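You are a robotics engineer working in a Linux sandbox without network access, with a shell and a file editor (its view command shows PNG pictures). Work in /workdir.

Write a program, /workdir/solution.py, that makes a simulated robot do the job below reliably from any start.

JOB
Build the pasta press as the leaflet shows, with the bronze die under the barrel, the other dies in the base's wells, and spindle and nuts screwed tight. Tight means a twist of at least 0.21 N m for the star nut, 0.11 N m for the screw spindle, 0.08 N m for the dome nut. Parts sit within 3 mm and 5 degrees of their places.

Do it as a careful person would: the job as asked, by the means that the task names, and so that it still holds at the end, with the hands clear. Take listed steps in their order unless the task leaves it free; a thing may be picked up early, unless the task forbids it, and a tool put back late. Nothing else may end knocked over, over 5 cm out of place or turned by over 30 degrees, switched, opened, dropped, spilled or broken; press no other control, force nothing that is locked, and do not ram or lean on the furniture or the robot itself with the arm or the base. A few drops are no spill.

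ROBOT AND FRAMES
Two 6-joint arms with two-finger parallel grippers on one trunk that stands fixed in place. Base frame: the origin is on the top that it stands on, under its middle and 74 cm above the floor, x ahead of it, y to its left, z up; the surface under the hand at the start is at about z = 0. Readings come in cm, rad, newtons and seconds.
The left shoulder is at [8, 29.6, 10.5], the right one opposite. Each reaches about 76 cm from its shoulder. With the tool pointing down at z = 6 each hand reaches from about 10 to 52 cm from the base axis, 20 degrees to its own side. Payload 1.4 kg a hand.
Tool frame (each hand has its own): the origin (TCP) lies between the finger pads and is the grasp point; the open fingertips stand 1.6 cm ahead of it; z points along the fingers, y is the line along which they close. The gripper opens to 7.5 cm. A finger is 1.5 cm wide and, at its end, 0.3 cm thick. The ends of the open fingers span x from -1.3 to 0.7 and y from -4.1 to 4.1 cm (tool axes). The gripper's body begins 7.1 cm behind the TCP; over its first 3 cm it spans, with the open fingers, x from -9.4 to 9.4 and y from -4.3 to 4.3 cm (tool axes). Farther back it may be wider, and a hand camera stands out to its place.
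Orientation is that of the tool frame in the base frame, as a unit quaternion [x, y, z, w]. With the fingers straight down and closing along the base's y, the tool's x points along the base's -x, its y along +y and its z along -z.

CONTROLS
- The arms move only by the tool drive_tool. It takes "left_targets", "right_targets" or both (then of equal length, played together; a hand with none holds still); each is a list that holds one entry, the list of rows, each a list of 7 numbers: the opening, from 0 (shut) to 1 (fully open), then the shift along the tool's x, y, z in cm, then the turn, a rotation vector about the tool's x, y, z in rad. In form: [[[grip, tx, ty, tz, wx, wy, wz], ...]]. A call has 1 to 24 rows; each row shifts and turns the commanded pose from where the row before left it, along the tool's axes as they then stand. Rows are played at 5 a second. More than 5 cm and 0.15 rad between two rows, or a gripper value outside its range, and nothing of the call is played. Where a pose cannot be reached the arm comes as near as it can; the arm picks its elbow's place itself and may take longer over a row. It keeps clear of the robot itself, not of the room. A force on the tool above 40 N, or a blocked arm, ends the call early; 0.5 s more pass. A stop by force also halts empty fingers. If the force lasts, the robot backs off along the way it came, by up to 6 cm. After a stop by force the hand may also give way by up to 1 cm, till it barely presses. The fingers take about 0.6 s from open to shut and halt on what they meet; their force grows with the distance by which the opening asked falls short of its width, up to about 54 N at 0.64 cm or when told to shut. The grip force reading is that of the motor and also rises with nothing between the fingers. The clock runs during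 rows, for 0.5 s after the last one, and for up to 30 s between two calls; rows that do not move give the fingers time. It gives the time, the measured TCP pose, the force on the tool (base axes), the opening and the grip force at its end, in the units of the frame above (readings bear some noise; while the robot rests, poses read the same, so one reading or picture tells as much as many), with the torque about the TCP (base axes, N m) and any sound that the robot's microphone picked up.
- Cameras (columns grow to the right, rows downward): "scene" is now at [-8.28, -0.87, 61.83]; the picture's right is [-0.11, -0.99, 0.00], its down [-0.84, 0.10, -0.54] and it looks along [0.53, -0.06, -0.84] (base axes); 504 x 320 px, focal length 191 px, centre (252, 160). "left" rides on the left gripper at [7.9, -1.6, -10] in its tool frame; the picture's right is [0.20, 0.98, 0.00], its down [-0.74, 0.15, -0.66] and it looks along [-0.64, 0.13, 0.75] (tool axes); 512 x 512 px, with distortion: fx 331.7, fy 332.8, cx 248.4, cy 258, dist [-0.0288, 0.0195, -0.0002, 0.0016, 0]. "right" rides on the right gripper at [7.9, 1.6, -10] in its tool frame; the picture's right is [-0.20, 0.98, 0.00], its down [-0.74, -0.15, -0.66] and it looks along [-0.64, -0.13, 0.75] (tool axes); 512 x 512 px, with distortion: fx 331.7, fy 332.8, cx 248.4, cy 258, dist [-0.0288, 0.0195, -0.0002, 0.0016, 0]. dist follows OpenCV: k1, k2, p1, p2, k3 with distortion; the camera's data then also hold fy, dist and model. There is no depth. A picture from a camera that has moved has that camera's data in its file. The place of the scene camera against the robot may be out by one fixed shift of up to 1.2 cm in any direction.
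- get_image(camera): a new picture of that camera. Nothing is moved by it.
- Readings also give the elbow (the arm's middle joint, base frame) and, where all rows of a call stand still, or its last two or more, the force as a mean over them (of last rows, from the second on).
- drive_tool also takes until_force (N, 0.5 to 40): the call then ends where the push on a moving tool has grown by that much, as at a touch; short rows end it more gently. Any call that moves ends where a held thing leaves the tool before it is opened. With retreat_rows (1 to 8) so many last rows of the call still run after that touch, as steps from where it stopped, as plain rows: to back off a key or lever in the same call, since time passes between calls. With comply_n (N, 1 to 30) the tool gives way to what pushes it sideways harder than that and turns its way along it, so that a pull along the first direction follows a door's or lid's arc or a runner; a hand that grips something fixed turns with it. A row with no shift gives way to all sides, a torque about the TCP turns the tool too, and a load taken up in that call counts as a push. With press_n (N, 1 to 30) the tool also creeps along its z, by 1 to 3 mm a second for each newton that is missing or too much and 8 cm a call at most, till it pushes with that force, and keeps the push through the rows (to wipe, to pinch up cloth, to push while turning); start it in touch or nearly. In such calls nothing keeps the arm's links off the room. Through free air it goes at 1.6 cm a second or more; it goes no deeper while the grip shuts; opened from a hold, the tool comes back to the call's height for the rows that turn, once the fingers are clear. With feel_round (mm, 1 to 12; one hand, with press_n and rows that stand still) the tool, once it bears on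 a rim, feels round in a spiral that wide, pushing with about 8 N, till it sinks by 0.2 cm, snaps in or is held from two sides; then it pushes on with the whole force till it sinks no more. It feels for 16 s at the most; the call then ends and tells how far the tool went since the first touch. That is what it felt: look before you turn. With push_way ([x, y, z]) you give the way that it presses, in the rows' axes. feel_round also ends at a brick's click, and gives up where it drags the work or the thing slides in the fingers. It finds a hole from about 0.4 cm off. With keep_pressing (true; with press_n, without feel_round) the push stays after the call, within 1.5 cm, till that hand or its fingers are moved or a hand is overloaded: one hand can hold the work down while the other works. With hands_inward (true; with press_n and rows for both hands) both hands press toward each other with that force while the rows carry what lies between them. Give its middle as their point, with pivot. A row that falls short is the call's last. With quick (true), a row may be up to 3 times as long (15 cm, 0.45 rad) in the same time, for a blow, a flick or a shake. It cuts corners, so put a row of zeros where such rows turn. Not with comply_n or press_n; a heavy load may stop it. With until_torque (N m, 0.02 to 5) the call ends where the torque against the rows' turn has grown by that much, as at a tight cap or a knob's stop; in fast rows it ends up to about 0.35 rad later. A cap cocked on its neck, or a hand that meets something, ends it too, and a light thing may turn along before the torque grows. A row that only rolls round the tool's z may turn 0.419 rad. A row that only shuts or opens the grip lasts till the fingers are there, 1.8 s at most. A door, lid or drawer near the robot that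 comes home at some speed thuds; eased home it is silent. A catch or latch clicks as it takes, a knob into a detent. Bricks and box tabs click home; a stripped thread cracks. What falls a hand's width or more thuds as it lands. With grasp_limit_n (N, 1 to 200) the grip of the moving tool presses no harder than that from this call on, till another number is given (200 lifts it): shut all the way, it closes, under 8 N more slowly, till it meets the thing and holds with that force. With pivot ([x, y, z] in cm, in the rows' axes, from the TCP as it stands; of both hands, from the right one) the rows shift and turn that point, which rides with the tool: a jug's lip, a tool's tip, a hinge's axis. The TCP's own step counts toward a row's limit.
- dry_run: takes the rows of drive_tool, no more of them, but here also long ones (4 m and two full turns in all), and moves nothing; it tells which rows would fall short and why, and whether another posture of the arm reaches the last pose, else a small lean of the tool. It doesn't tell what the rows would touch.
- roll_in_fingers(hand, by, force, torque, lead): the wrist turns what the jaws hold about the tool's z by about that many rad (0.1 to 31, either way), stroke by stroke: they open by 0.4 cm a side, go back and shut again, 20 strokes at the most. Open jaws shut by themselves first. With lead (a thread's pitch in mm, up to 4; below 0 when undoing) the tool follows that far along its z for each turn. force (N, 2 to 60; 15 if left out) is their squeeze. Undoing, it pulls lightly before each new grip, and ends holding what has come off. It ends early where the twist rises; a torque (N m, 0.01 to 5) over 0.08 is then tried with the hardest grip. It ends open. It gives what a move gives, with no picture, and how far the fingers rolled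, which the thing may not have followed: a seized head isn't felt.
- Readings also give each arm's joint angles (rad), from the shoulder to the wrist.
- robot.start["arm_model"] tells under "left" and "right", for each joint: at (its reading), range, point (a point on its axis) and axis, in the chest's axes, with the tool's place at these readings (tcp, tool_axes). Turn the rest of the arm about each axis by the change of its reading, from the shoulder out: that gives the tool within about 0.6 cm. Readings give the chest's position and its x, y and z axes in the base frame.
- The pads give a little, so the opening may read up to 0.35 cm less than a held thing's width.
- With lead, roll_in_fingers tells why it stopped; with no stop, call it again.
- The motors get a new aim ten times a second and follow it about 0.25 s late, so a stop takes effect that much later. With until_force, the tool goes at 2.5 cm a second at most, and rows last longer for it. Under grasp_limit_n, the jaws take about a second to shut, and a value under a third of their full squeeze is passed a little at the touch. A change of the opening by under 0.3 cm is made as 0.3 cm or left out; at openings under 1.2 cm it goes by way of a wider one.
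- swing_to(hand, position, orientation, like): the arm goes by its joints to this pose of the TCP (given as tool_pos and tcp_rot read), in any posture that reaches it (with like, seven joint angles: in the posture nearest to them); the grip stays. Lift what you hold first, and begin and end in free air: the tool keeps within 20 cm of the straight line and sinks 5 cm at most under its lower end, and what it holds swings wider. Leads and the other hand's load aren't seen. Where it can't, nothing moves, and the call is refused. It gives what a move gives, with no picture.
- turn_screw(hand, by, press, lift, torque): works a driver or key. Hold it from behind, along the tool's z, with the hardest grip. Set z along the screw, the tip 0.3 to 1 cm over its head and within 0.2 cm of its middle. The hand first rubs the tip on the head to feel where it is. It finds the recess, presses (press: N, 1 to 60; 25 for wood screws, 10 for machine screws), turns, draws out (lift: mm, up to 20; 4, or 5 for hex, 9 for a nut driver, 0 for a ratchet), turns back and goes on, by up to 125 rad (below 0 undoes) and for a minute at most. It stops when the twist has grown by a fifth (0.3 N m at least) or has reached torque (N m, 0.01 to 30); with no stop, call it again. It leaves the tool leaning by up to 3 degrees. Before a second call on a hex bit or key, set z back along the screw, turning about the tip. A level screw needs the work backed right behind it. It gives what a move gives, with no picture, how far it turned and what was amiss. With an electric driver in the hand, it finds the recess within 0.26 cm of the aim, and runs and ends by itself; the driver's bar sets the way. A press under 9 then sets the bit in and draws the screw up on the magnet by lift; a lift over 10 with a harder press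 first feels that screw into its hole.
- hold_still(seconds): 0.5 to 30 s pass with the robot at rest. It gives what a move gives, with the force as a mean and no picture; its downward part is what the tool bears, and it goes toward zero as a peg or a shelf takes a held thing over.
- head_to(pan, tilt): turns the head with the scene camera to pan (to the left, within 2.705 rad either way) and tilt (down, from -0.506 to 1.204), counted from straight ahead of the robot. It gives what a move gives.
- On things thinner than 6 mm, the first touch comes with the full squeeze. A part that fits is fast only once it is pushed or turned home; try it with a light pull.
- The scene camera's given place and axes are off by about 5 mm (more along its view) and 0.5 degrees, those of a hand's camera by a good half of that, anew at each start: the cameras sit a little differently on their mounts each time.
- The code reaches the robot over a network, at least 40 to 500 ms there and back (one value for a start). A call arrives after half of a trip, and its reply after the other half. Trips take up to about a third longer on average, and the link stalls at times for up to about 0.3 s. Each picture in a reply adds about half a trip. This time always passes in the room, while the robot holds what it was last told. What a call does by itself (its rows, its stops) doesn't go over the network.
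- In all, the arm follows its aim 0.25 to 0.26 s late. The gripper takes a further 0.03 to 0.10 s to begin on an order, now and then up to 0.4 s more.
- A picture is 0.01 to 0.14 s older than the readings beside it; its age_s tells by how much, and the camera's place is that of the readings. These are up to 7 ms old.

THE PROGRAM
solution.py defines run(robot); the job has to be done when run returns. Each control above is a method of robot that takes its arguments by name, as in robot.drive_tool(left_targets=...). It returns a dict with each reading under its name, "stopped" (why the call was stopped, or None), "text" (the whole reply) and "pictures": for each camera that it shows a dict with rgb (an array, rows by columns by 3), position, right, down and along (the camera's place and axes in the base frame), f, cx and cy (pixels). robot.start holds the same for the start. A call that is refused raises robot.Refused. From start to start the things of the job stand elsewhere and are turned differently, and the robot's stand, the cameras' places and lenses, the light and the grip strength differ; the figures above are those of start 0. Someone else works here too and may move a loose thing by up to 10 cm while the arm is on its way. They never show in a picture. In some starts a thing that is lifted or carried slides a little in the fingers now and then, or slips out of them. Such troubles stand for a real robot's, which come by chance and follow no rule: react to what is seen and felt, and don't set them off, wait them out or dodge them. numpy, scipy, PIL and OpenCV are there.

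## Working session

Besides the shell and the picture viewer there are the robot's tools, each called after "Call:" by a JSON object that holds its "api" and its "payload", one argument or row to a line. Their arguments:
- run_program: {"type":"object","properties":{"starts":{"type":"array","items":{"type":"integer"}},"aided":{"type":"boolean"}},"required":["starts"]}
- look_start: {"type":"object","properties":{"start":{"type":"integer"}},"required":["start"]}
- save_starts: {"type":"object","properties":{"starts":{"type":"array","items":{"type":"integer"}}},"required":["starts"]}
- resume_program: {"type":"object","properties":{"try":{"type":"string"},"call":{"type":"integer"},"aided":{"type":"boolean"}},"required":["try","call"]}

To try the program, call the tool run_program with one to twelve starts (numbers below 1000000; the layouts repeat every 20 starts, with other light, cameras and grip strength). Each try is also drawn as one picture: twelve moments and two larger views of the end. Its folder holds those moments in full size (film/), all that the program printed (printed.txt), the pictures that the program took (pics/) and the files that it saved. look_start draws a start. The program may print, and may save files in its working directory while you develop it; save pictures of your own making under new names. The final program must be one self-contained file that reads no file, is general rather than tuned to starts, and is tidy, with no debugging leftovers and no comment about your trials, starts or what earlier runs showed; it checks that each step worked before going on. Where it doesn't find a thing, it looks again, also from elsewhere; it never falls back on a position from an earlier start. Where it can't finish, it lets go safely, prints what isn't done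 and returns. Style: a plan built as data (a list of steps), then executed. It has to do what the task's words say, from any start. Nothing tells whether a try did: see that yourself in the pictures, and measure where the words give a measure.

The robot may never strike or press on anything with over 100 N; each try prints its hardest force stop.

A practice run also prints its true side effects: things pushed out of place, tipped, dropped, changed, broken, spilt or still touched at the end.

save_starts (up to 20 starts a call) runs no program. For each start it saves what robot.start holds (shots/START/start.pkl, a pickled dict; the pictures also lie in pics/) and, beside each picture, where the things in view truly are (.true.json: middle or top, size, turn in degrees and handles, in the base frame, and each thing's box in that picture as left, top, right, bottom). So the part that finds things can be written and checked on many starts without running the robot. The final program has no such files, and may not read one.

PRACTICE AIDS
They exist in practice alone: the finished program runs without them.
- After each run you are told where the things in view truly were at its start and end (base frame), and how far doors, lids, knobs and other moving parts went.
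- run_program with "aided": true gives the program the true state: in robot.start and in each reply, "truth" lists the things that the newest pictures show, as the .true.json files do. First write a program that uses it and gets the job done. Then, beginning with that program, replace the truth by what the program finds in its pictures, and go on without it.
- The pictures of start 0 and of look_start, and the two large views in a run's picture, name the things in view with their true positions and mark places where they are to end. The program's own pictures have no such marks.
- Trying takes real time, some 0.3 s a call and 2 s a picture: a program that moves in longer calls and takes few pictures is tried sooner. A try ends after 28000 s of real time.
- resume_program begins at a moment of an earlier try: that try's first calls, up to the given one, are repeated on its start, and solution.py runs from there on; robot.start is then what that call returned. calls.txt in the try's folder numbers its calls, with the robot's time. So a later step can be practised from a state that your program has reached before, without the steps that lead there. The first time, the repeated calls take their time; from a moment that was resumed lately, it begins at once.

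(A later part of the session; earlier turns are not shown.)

```bash
cd /workdir && grep "star nut" runs/031_start168/log.txt | cut -c1-200 | head -70; cat tmp/ov.py; ls runs/031_start168/pics | head -50
```

```text
   6   18.4       option star nut 0.70 [ 30.26 -27.88] -1.16
   6   18.4       option star nut 0.33 [ 23.87 -46.55] -1.47
   6   18.4       option star nut 0.29 [ 0.68 34.19] 1.65
   6   18.4       option star nut 0.07 [ 14.56 -46.56] -1.47
   8   46.9       option star nut -0.25 [40.83 56.2 ] -0.74
   8   46.9       option star nut -0.33 [42.55 56.44] 0.11
  10   53.3       option star nut -0.13 [40.09 28.01] -0.29
  12   61.0       option star nut 0.10 [41.43  8.33] -0.66
  12   61.0       option star nut 0.08 [27.27 33.77] 0.87
  15   72.7       option star nut 0.56 [ 28.36 -27.48] -2.24
  15   72.7       option star nut 0.53 [ 31.95 -30.7 ] -1.17
  15   72.7       option star nut 0.34 [ 29.02 -31.6 ] -1.86
  15   72.7       option star nut 0.20 [ 32.92 -44.82] -0.58
  15   72.7       option star nut 0.04 [ -0.36 -46.06] -2.94
  17   79.7       option star nut 0.42 [ 31.34 -28.84] -0.98
  17   79.7       option star nut 0.29 [25.46  5.24] 1.39
  17   79.7       option star nut 0.28 [ 30.04 -27.86] -0.44
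  20   91.0       option star nut 0.34 [29.71 28.41] 1.62
  20   91.0       option star nut 0.30 [33.35 25.4 ] 1.76
  20   91.0       option star nut 0.11 [35.96 24.76] 1.36
  20   91.0       option star nut -0.02 [36.19 29.17] 1.03
  20   91.0       option star nut -0.32 [34.2   7.76] 0.83
  23  102.6       option star nut 0.65 [ 29.53 -27.16] -0.95
  23  102.6       option star nut 0.32 [ 23.73 -45.82] -0.85
  23  102.6       option star nut 0.31 [ 14.5  -46.25] -1.11
  23  102.6       option star nut 0.17 [ 1.61 34.06] 2.29
  23  102.6 search ['star nut', 'star nut'] [14. 36.  0.]
  26  114.6       option star nut 0.90 [10.71 39.36] 1.64
  26  114.6       option star nut 0.88 [ 6.44 45.69] 2.63
  26  114.6 found star nut 0.88 [ 6.44 45.69] 2.63
  26  114.6       option star nut 0.43 [-0.8 72.2] 2.49
  26  114.6       option star nut 0.35 [14.31 18.25] 2.48
  26  114.6 search ['star nut'] [ 34. -14.   0.]
  28  123.0       option star nut 0.42 [33.38  4.44] 2.04
  28  123.0       option star nut 0.38 [14.54 -6.93] 2.12
  28  123.0       option star nut 0.28 [26.72 -9.43] 2.41
  28  123.0       option star nut 0.28 [ 31.66 -16.46] 2.29
  28  123.0       option star nut 0.22 [ 29.53 -17.16] 2.38
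  28  123.0 search ['star nut'] [44. 32.  0.]
  30  129.9       option star nut 0.17 [34.7  22.29] -0.60
  30  129.9       option star nut -0.29 [40.63 25.16] -0.57
  30  129.9 search ['star nut'] [40. 54.  0.]
  32  137.3       option star nut 0.11 [26.02 49.83] -1.05
  32  137.3 search ['star nut'] [46.  8.  0.]
  35  146.5       option star nut 0.09 [36.06 19.99] -2.82
  35  146.5       option star nut -0.02 [34.95 13.37] -2.35
  35  146.5       option star nut -0.30 [37.43 10.66] -1.98
  35  146.5 search ['star nut'] [ 14. -40.   0.]
  38  159.7       option star nut 0.23 [  5.24 -46.28] -3.00
  38  159.7       option star nut 0.22 [ 13.9  -46.24] -2.10
  38  159.7       option star nut 0.19 [ -1.84 -46.26] -2.03
  38  159.7       option star nut 0.18 [ 26.72 -46.21] -1.05
  38  159.7       option star nut 0.15 [ 18.44 -46.62] -1.58
  38  159.7 search ['star nut'] [-2. 48.  0.]
  41  170.1    look left star nut 0.85 d1.6
  41  170.1       option star nut 0.30 [ 6.48 45.67] -0.53
  41  170.1       option star nut 0.28 [ 0.83 32.19] -1.21
  41  170.1       option star nut 0.15 [ 6.25 42.62] -0.58
  41  170.1       option star nut -0.36 [ 7.15 57.04] 0.05
  41  170.1 search ['star nut'] [40. 10.  0.]
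  44  183.9 search ['star nut'] [18. 56.  0.]
  47  194.2       option star nut 0.17 [19.97 46.4 ] -0.82
  47  194.2       option star nut -0.20 [22.55 44.48] 0.27
  47  194.2 search ['star nut'] [ 36. -24.   0.]
  50  204.2       option star nut 0.47 [ 31.45 -31.11] -1.91
  50  204.2       option star nut 0.41 [ 24.56 -44.2 ] -1.72
  50  204.2       option star nut 0.33 [ 31.78 -27.2 ] -1.28
  50  204.2       option star nut 0.23 [ 29.22 -16.05] -2.88
  50  204.2       option star nut 0.16 [ 28.69 -27.51] -2.51
  50  204.2 search ['star nut'] [40. 48.  0.]
from looks import *
a=sys.argv; cols=int(a[3]) if len(a)>3 else 3; size=int(a[4]) if len(a)>4 else 512
sheet([tile(n,*x,size=size) for n,x in views(a[1],eval(a[2])).items()],cols)
000_left.json
000_left.png
000_right.json
000_right.png
000_scene.json
000_scene.png
008_scene.json
008_scene.png
011_left.json
011_left.png
014_left.json
014_left.png
017_left.json
017_left.png
021_right.json
021_right.png
025_right.json
025_right.png
029_right.json
029_right.png
033_scene.json
033_scene.png
037_right.json
037_right.png
040_right.json
040_right.png
043_left.json
043_left.png
046_left.json
046_left.png
050_left.json
050_left.png
054_right.json
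054_right.png
058_left.json
058_left.png
062_left.json
062_left.png
066_left.json
066_left.png
070_right.json
070_right.png
072_left.json
072_left.png
074_right.json
074_right.png
078_left.json
078_left.png
082_left.json
082_left.png
```

```bash
cd /workdir && grep -v "option\|sight\|slack" runs/031_start169/log.txt | cut -c1-260 | awk '/STEP 4/{f=1} f'; ls runs/031_start169/st; cat tmp/why.py
```

```text
  85  231.2 STEP 4 die plate
  85  231.2 grasp right 1.05 45 False
  87  240.2    travel right [-0.6 0.1 0.3 mm -0.0 0.2 -0.2 deg]
  88  240.2    look right white die 0.83 d2.2; leaflet 0.71 d2.1; die plate 0.95 d1.5
  89  241.9     truth die plate [12.9 -5.9  0.7] -> [11.3 -0.8  0.7] tilt 0
  90  243.5     truth die plate [11.3 -0.8  0.7] -> [10.7  1.   0.7] tilt 0
  91  243.5    look right white die 0.91 d2.0; leaflet 0.85 d1.6; die plate 0.29 d1.7
  91  243.5 forget die plate
  91  243.5 TROUBLE the die plate is not where it should be
  91  243.5 SAVED 4 real 526 cpu 51
  92  249.7    travel left [0.6 1.8 -0.6 mm -0.2 0.2 -0.2 deg]
  94  257.9    travel right [1.2 0.6 1.1 mm -0.2 0.2 0.1 deg]
  95  257.9    look scene rack 0.91 d0.3; base 0.88 d0.2; crosshead 0.91 d0.3; wheel 0.85 d0.3; barrel 0.95 d0.3; piston 0.92 d0.3; white die 0.88 d0.3; steel die 0.92 d0.4; bronze die 1.00 d0.2; star nut 0.62 d0.5; spindle 0.86 d0.3; dome nut 0.96 d0.5; washe
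  95  257.9 found die plate 0.96 [9.99 1.15] 0.03
  95  257.9 TROUBLE no hand can bring the die plate to its place
  95  257.9 SAVED 4 real 557 cpu 54
  96  257.9    look scene rack 0.91 d0.2; base 0.86 d0.1; die plate 0.97 d0.2; crosshead 0.91 d0.2; wheel 0.84 d0.2; barrel 0.93 d0.2; piston 0.92 d0.2; white die 0.88 d0.2; steel die 0.93 d0.2; bronze die 1.00 d0.1; star nut 0.62 d0.4; spindle 0.86 d0.2; dome
  96  257.9 TROUBLE no hand can bring the die plate to its place
  96  257.9 SAVED 4 real 566 cpu 56
  97  257.9    look scene rack 0.91 d0.1; base 0.86 d0.1; die plate 0.97 d0.1; crosshead 0.92 d0.2; wheel 0.87 d0.2; barrel 0.93 d0.1; piston 0.92 d0.1; white die 0.88 d0.1; steel die 0.93 d0.2; bronze die 1.00 d0.1; star nut 0.62 d0.3; spindle 0.86 d0.2; dome
  97  257.9 TROUBLE no hand can bring the die plate to its place
  97  257.9 SAVED 4 real 571 cpu 57
25.pkl
55.pkl
85.pkl
91.pkl
95.pkl
96.pkl
97.pkl
import sys,pickle,time; sys.path.insert(0,'dev')
from fake import *
from truth import *
def why(w,t,place,heights,room,tilts=None):
    kind=t.kind; obs=w.obstacles([t]); names=['table','stand']+[x.name for x in w.things if x is not t]
    for arm in w.arms:
      for tilt in tilts or kind.tilts:
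        for grip in kind.grips:
          hold=hold_for(kind,tilt,grip); out=[]
          for turn in (TURNS[::36//kind.fold] if kind.fold else TURNS[::2]):
            T=place@upright(yaw=turn)@hold; az=np.degrees(yaw_of(T@pose(DOWN,ORIGIN)))
            qs=[arm.solve(shift(z=h)@T) for h in heights]
            if min(leeway(q) for q in qs)<.06: continue
            g=np.min([w.gaps(arm,q,opening(kind,room),obs) for q in qs],0); k=np.argmin(g[1:])+1 if g[0]>.03 else 0
            out.append(f'{az:.0f}:{names[k][:6]}{g[k]:.1f}'+('E' if min(arm.elbow_room(q) for q in qs)<.5 else ''))
          if out: print(arm.name,tilt,' '.join(out))
if __name__=='__main__':
    s,k=int(sys.argv[1]),int(sys.argv[2])
    w=World(Fake(s)); furnish(w,s); P=Planner(w)
    for i,st in enumerate(PLAN[:k+1]):
        c=[t for t in w.all(st.part) if not t.mounted]
        if not c: continue
        onto=w.the(st.onto); place=onto.pose@shift(*st.seat); t=c[0]
        if i==k: print(st,t.pose[:3,3]); print('take'); why(w,t,t.pose,(0,lift_for(t.kind)),.8,eval(sys.argv[3]) if len(sys.argv)>3 else None); print('put'); why(w,t,place,st.heights,.4)
        t.put(onto,shift(*st.seat),np.zeros(6)); t.mounted=True
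```

```bash
cd /workdir && wc -l src/*.py && cat src/10_geometry.py src/20_parts.py src/25_plan.py
```

```text
   220 src/10_geometry.py
   114 src/20_parts.py
    45 src/25_plan.py
   291 src/30_vision.py
   108 src/40_belief.py
   385 src/50_arm.py
   421 src/60_world.py
   171 src/70_planner.py
   107 src/75_scout.py
   447 src/80_job.py
  2309 total
"""Builds the pasta press of the leaflet with two arms and their cameras.

Every part is a model of simple solids whose edges are fitted to the pictures.
One Kalman filter holds the places of the parts and the errors of arms and
cameras. PLAN lists the leaflet's steps; Job carries them out and checks each.
Lengths are in cm and angles in rad, save where a name or text says degrees.
"""
from collections import namedtuple
from contextlib import suppress
from dataclasses import dataclass
from functools import cached_property
from itertools import islice, permutations

import cv2
import numpy as np
from scipy.sparse.csgraph import dijkstra
from scipy.spatial import ConvexHull
from scipy.spatial.distance import cdist
from scipy.spatial.transform import Rotation


class Trouble(Exception):
    """Something did not go as it should."""


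class Blocked(Trouble):
    """There is no free way for an arm."""


class Halted(Trouble):
    """The robot ended a move early."""


log = print  # DEBUG


# ---------------------------------------------------------------- poses

def rx(angle):
    c, s = np.cos(angle), np.sin(angle)
    return np.array([[1, 0, 0], [0, c, -s], [0, s, c]])


def ry(angle):
    c, s = np.cos(angle), np.sin(angle)
    return np.array([[c, 0, s], [0, 1, 0], [-s, 0, c]])


def rz(angle):
    c, s = np.cos(angle), np.sin(angle)
    return np.array([[c, -s, 0], [s, c, 0], [0, 0, 1]])


def pose(rotation, point):
    T = np.eye(4)
    T[:3, :3], T[:3, 3] = rotation, point
    return T


def shift(x=0.0, y=0.0, z=0.0):
    return pose(np.eye(3), (x, y, z))


def upright(x=0.0, y=0.0, z=0.0, yaw=0.0):
    return pose(rz(yaw), (x, y, z))


def yaw_of(T):
    return np.arctan2(T[1, 0] - T[0, 1], T[0, 0] + T[1, 1])


def inv(T):
    return pose(T[:3, :3].T, -T[:3, :3].T @ T[:3, 3])


def apply(T, points):
    return np.asarray(points) @ T[:3, :3].T + T[:3, 3]


def norm(vectors):
    return np.sqrt(np.einsum('...i,...i', vectors, vectors))


def skew(vectors):
    """The matrices that take the cross product with these vectors."""
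    return np.cross(np.eye(3), np.asarray(vectors)[..., None, :])


def nudge(T, move, pivot):
    """T after a shift and a turn about pivot, both along the world's axes."""
    turn = Rotation.from_rotvec(move[3:]).as_matrix()
    return pose(turn @ T[:3, :3], turn @ (T[:3, 3] - pivot) + pivot + move[:3])


def twist(T):
    """The shift and the rotation vector of a pose."""
    return np.concatenate([T[:3, 3], Rotation.from_matrix(T[:3, :3]).as_rotvec()])


def lever(T, point):
    """Turns a small move along the axes of T into the move of a point that rides with T."""
    J = np.kron(np.eye(2), T[:3, :3])
    J[:3, 3:] = -skew(point - T[:3, 3]) @ T[:3, :3]
    return J


DOWN = np.diag([-1.0, 1.0, -1.0])


def aim(point, azimuth, tilt):
    """A tool pose whose fingers close on the level and lean forward from straight down (degrees)."""
    return pose(rz(np.radians(azimuth)) @ ry(-np.radians(tilt)) @ DOWN, point)


# ---------------------------------------------------------------- solids

# Upright solids. A box has half-sides a and b; the round forms have an outer
# radius a and an inner radius b. A mark is only a circle drawn on a top face.
Solid = namedtuple('Solid', 'form x y a b z0 z1')


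def box(a, b, z0, z1, x=0.0, y=0.0):
    return Solid('box', x, y, a, b, z0, z1)


def tube(radius, z0, z1, bore=0.0, x=0.0, y=0.0, form='tube'):
    return Solid(form, x, y, radius, bore, z0, z1)


def mark(radius, z, x=0.0, y=0.0):
    return Solid('mark', x, y, radius, 0.0, z, z)


def distance(solid, points):
    """Signed distance of points from a solid."""
    x, y, z = points[..., 0] - solid.x, points[..., 1] - solid.y, points[..., 2]
    if solid.form == 'box':
        x, y = np.abs(x) - solid.a, np.abs(y) - solid.b
        side = np.hypot(np.maximum(x, 0), np.maximum(y, 0)) + np.minimum(np.maximum(x, y), 0)
    else:
        r = np.hypot(x, y)
        side = np.maximum(r - solid.a, solid.b - r) if solid.b else r - solid.a
    end = np.maximum(solid.z0 - z, z - solid.z1)
    return np.hypot(np.maximum(side, 0), np.maximum(end, 0)) + np.minimum(np.maximum(side, end), 0)


class Obstacles:
    """Many upright solids, each given with a pose, whose distances are reckoned at one go."""

    def __init__(self, placed):
        rows = []
        for T, s in placed:
            x, y, z = apply(T, [s.x, s.y, 0])
            sides = (s.a, s.b, 0, -np.inf) if s.form == 'box' else (0, 0, s.a, s.b or -np.inf)
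            rows.append((x, y, np.cos(yaw_of(T)), np.sin(yaw_of(T)), *sides, z + s.z0, z + s.z1))
        self.table = np.array(rows, np.float32).T[:, :, None]

    def gaps(self, balls, which=slice(None)):
        """The distance of each solid (rows) from each ball (columns: x, y, z and radius)."""
        x, y, cos, sin, a, b, radius, bore, z0, z1 = self.table[:, which]
        u, v, z, margin = balls.T.astype(np.float32)
        u, v = np.abs(cos * (u - x) + sin * (v - y)) - a, np.abs(cos * (v - y) - sin * (u - x)) - b
        out = np.sqrt(np.maximum(u, 0) ** 2 + np.maximum(v, 0) ** 2)
        side = np.maximum(out - radius + np.minimum(np.maximum(u, v), 0), bore - out)
        end = np.maximum(z0 - z, z - z1)
        inside = np.minimum(np.maximum(side, end), 0)
        return np.sqrt(np.maximum(side, 0) ** 2 + np.maximum(end, 0) ** 2) + inside - margin


def hides(solid, points, eye, shrink=0.02):
    """Which points a solid hides from an eye."""
    way = eye - points
    way[np.abs(way) < 1e-9] = 1e-9
    start = points - [solid.x, solid.y, 0]

    def slab(axis, low, high):
        s, t = (low - start[:, axis]) / way[:, axis], (high - start[:, axis]) / way[:, axis]
        return np.minimum(s, t), np.maximum(s, t)

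    def cylinder(radius):
        a, b = (way[:, :2] ** 2).sum(1), (start[:, :2] * way[:, :2]).sum(1)
        root = np.sqrt(np.maximum(b * b - a * ((start[:, :2] ** 2).sum(1) - radius ** 2), 0))
        return (-b - root) / a, (-b + root) / a

    a, b = solid.a - shrink, solid.b - shrink
    enter, leave = slab(2, solid.z0 + shrink, solid.z1 - shrink)
    for s, t in [(0, 1)] + ([slab(0, -a, a), slab(1, -b, b)] if solid.form == 'box' else [cylinder(a)]):
        enter, leave = np.maximum(enter, s), np.minimum(leave, t)
    if solid.form == 'box' or not solid.b:
        return enter < leave
    s, t = cylinder(solid.b + shrink)
    return (enter < leave) & ((s > enter) | (t < leave))


def lattice(corners, step):
    """Points over the faces of a block, given by its corners as a 2 x 2 x 2 x 3 array."""
    counts = [int(np.ceil(norm(np.diff(corners, axis=k)).max() / step)) + 1 for k in range(3)]
    grid = np.stack(np.meshgrid(*[np.linspace(0, 1, n) for n in counts]), -1).reshape(-1, 3)
    grid = grid[((grid == 0) | (grid == 1)).any(1)]
    weights = np.stack([1 - grid, grid], 2)
    return np.einsum('ni,nj,nk,ijkc->nc', weights[:, 0], weights[:, 1], weights[:, 2], corners)


def ring(count):
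    """Unit vectors evenly round the z axis."""
    angles = np.arange(count) * 2 * np.pi / count
    return np.column_stack([np.cos(angles), np.sin(angles), 0 * angles])


def skin(shape):
    """Points about a centimetre apart over the sides of a shape."""
    points = []
    for s in shape:
        if s.form == 'box':
            corners = [[[[s.x + a, s.y + b, z] for a in (-s.a, s.a)] for b in (-s.b, s.b)] for z in (s.z0, s.z1)]
            points.append(lattice(np.array(corners), 1.5))
        elif s.form != 'mark':
            for z in np.linspace(s.z0, s.z1, 2 + int((s.z1 - s.z0) / 1.5)):
                points.append(ring(4 + int(4 * s.a)) * s.a + [s.x, s.y, z])
    return np.concatenate(points)


# ---------------------------------------------------------------- the parts

# The width between the fingers, their place on the thing, and the tool's azimuth in degrees.
Grip = namedtuple('Grip', 'width x y azimuth', defaults=(0.0, 0.0, 0.0))


@dataclass(frozen=True, eq=False)
class Kind:
    """A kind of thing. Its frame lies in the middle of its underside."""
    shape: tuple
    fold: int = 0       # how often it repeats in a full turn; 0 if it is round
    colour: str = ''
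    grips: tuple = ()
    tips: float = 0.0   # height of the fingertips over its underside, when it is held
    tilts: tuple = ()   # of the tool, in degrees, the best first
    spare: tuple = ()   # grips that serve only to move it about the table
    lines: tuple = ()   # what shows of it, where its shape only keeps room for it
    stands: bool = True  # on the bare table

    @cached_property
    def core(self):
        """Points at which its colour is read."""
        if self.lines:
            return np.concatenate([np.linspace(a, b, 8)[1:-1] for a, b in np.linspace(SHEET[:2], SHEET[:1:-1], 7)[1:-1]])
        s = self.shape[0]
        size = [0.75 * s.a, 0.75 * s.b, 0] if s.form == 'box' else (s.a + s.b) / 2 if s.b else 0.7 * s.a
        return ring(12) * size + [s.x, s.y, 0.3 * s.z0 + 0.7 * s.z1]

    @cached_property
    def skin(self):
        return skin(self.shape)

    @cached_property
    def height(self):
        return max(s.z1 for s in self.shape)

    @cached_property
    def size(self):
        return round(np.hypot(self.radius, self.height / 2))

    @cached_property
    def radius(self):
        return max(np.hypot(abs(s.x) + s.a, abs(s.y) + s.b) if s.form == 'box' else np.hypot(s.x, s.y) + s.a
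                   for s in self.shape)


BOTH = (1, -1)
ROD = 6.2
WELL_X, WELL_Y = -7.4, 3.6
DIE = (tube(2.39, 0, 1.23), tube(2.25, 0.5, 1.38))
SHEET = ((0, 21, 0), (0, -21, 0), (15.2, -21, 25.8), (15.2, 21, 25.8))  # the corners of the leaning leaflet

# The square root of the light that a colour gives back, against that of the table.
TINTS = {'red': (0.77, 0.24, 0.17), 'brass': (0.7, 0.55, 0.22), 'bronze': (0.78, 0.5, 0.19), 'steel': (0.83, 0.75, 0.65),
         'white': (1.17, 1.18, 1.18), 'black': (0.27, 0.26, 0.26), 'wood': (0.84, 0.68, 0.49), 'paper': (1.0, 1.0, 1.0)}


def ears(height):
    """The two rounded ends that go over the rods."""
    return tuple(solid for s in BOTH for solid in (tube(1.5, 0, height, y=s * ROD), mark(0.46, height, y=s * ROD)))


KINDS = {
    # The base's frame lies between its rods, with x toward its back.
    'base': Kind((box(7.62, 8.35, 0.35, 1.78, x=-3.0),)
                 + tuple(tube(0.39, 1.78, 21.4, y=s * ROD) for s in BOTH)
                 + tuple(tube(2.86, 1.78, 2.2, 2.48, WELL_X, s * WELL_Y) for s in BOTH), 1, 'red'),
    # The rack's frame lies in the middle of its row of pillars.
    'rack': Kind((box(5.7, 10.75, 0.05, 0.8, x=-3.5), tube(1.5, 0.8, 3.8, x=-6.5, y=-5.5),
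                  box(1.75, 0.5, 0.8, 1.6, -6.2, 8.25), box(1.75, 0.5, 0.8, 1.6, -6.2, 2.75)), 1, 'wood'),
    'white die': Kind(DIE, 0, 'white', (Grip(4.8),), 0.4, (20, 30, 10, 40, 0)),
    'steel die': Kind(DIE, 0, 'steel', (Grip(4.8),), 0.4, (20, 30, 10, 40, 0)),
    'bronze die': Kind(DIE, 0, 'bronze', (Grip(4.8),), 0.6, (30, 40, 20, 45, 10, 0)),
    'short pillar': Kind((tube(1.0, 0, 5.5, 0.46),), 0, 'steel', (Grip(2.0),), 3.8, (62, 60, 58, 35, 20, 5)),
    'long pillar': Kind((tube(1.0, 0, 9.5, 0.46),), 0, 'steel', (Grip(2.0),), 5.2, (55, 60, 50, 40, 30)),
    # The plate is pinched by the wall of its ring, so that the hand stays in front of the rods.
    'die plate': Kind((tube(3.56, 0, 1.38, 2.45), tube(2.5, 0, 0.85, 1.98))
                      + tuple(box(1.5, 1.6, 0, 1.38, y=s * 4.6) for s in BOTH) + ears(1.38),
                      2, 'red', tuple(Grip(1.56, -2.78 * np.sin(np.radians(a)), s * 2.78 * np.cos(np.radians(a)), s * a)
                                      for a in (40, 48) for s in BOTH), 0.25, (45, 40, 47, 30, 15, 0)),
    'barrel': Kind((tube(2.85, 0, 6.2, 2.53),), 0, 'brass', (Grip(5.7),), 3.2, (45, 50, 55, 35, 20)),
    'piston': Kind((tube(2.41, 0, 1.9), tube(0.9, 1.9, 4.97)), 0, 'white', (Grip(1.7),), 3.5, (30, 35, 25, 40)),
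    'crosshead': Kind((box(1.5, ROD, 0, 1.6), tube(2.0, 0, 1.6), tube(1.48, 1.6, 2.1, 0.79)) + ears(1.6),
                      2, 'red', tuple(Grip(3.9, azimuth=a) for a in (90, 78, 102)), 0.35, (42, 47, 35, 20, 10, 0),
                      tuple(Grip(3.0, 0, y, 90) for y in (-3.5, 3.5, -5.2, 5.2))),
    'washer': Kind((tube(1.15, 0, 0.4, 0.46),), 0, 'brass', (Grip(2.4),), -0.35, (35, 40, 30, 45)),
    'star nut': Kind((tube(1.33, 0.69, 2.0, 0.43), tube(0.89, 0, 0.69))
                     + tuple(tube(0.56, 0.69, 2.0, x=x, y=y) for y, x, _ in 1.16 * ring(6)),
                     6, 'black', (Grip(2.9, azimuth=30),), 0.55, (35, 40, 30, 45, 20, 10, 0)),
    'spindle': Kind((tube(1.6, 5.55, 8.4), tube(0.42, 0, 0.4), tube(0.58, 0.4, 5.55), tube(0.48, 8.4, 10.65),
                     tube(0.3, 10.65, 11.9)), 0, 'steel', (Grip(3.2),), 5.7, (50, 55, 45, 60), stands=False),
    'wheel': Kind((tube(4.5, 0, 0.95, 3.48, form='torus'), tube(1.2, 0, 2.4, 0.5)),
                  0, 'black', (Grip(2.4),), 1.1, (47, 44, 50, 35, 20, 10)),
    'dome nut': Kind((tube(1.26, 0, 1.1), tube(1.15, 1.1, 2.05, form='dome')),
                     0, 'brass', (Grip(2.5),), 0.25, (45, 42, 35, 20, 10)),
    'leaflet': Kind(tuple(box(8.5 - 0.95 * k, 21, 3.25 * k, 3.25 * (k + 1), x=8 + 0.95 * k) for k in range(8)), 1, 'paper',
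                    lines=tuple(Solid('line', *p, *q) for p, q in zip(SHEET, SHEET[1:] + SHEET[:1]))),
}

ON_TABLE = ('leaflet', 'rack', 'base', 'die plate', 'crosshead', 'wheel', 'barrel', 'piston',
            'white die', 'steel die', 'bronze die', 'star nut', 'star nut', 'dome nut')
# What stands on the rack: kind and place.
RACK = (('long pillar', 0, 8.25, 0.8), ('short pillar', 0, 2.75, 0.8),
        ('long pillar', 0, -2.75, 0.8), ('short pillar', 0, -8.25, 0.8),
        ('washer', -6.2, 8.25, 1.6), ('washer', -6.2, 2.75, 1.6), ('spindle', -6.5, -5.5, 0.8))

# The robot's own fixed parts: the camera's mast, which leans back, and the feet of the arms.
MAST = (tube(5, 0, 4), tube(2.8, 0, 10), tube(2.6, 10, 19, x=-1.6), tube(3.2, 19, 28, x=-4.5), tube(6, 28, 55, x=-8))
STAND = MAST[:4] + tuple(solid for s in BOTH for solid in (
    box(3.7, 10.1, 0, 0.6, 6, s * 30), box(3.7, 3.7, 0, 7, 6, s * 30), tube(4.8, 7, 14, x=6, y=s * 30)))
# The robot keeps the hands off the mast, and out of these boxes round an arm's foot, shoulder and upper arm.
GUARDS = (box(3.5, 10.1, 0, 6.5), box(3.1, 5.35, 6, 11, x=-0.3), box(3.3, 3.3, -3.3, 29))


# ---------------------------------------------------------------- the leaflet

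@dataclass(frozen=True)
class Step:
    part: str
    onto: str           # the thing in whose frame the seat is given
    seat: tuple
    entry: float        # how far above its seat the part meets what guides it
    short: float = 0.0  # how far above its seat it is let go, or its thread takes
    pitch: float = 0.0  # of that thread
    tight: float = 0.0  # the twist that it is to have, N m

    @property
    def heights(self):
        """Heights above the seat at which the hand has to be free."""
        return np.linspace(self.short, self.entry + 1.5, 2 + int(self.entry / 3))

    @property
    def end(self):
        """The height to which the part is lowered. It is pressed on, unless it is to drop the last bit."""
        return self.short - 0.25 if self.pitch or not self.short else self.short


PLAN = [
    Step('white die', 'base', (WELL_X, WELL_Y, 1.8), 0.4, short=0.25),
    Step('steel die', 'base', (WELL_X, -WELL_Y, 1.8), 0.4, short=0.25),
    Step('short pillar', 'base', (0, -ROD, 1.8), 19.8),
    Step('short pillar', 'base', (0, ROD, 1.8), 19.8),
    Step('die plate', 'base', (0, 0, 7.3), 14.3),
    Step('bronze die', 'die plate', (0, 0, 0.85), 0.55, short=0.2),
    Step('barrel', 'base', (0, 0, 8.7), 0.85, short=0.2),
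    Step('piston', 'barrel', (0, 0, 0.85), 5.35, short=0.4),
    Step('long pillar', 'base', (0, -ROD, 8.7), 12.9),
    Step('long pillar', 'base', (0, ROD, 8.7), 12.9),
    Step('crosshead', 'base', (0, 0, 18.2), 3.4),
    Step('washer', 'base', (0, -ROD, 19.8), 1.8, short=0.6),
    Step('washer', 'base', (0, ROD, 19.8), 1.8, short=0.6),
    Step('star nut', 'base', (0, -ROD, 20.2), 1.4, short=0.7, pitch=0.125, tight=0.21),
    Step('star nut', 'base', (0, ROD, 20.2), 1.4, short=0.7, pitch=0.125, tight=0.21),
    Step('spindle', 'crosshead', (0, 0, -3.35), 5.45, short=1.08, pitch=0.175, tight=0.11),
    Step('wheel', 'spindle', (0, 0, 8.4), 3.5),
    Step('dome nut', 'spindle', (0, 0, 10.8), 1.05, short=0.85, pitch=0.1, tight=0.08),
]
```

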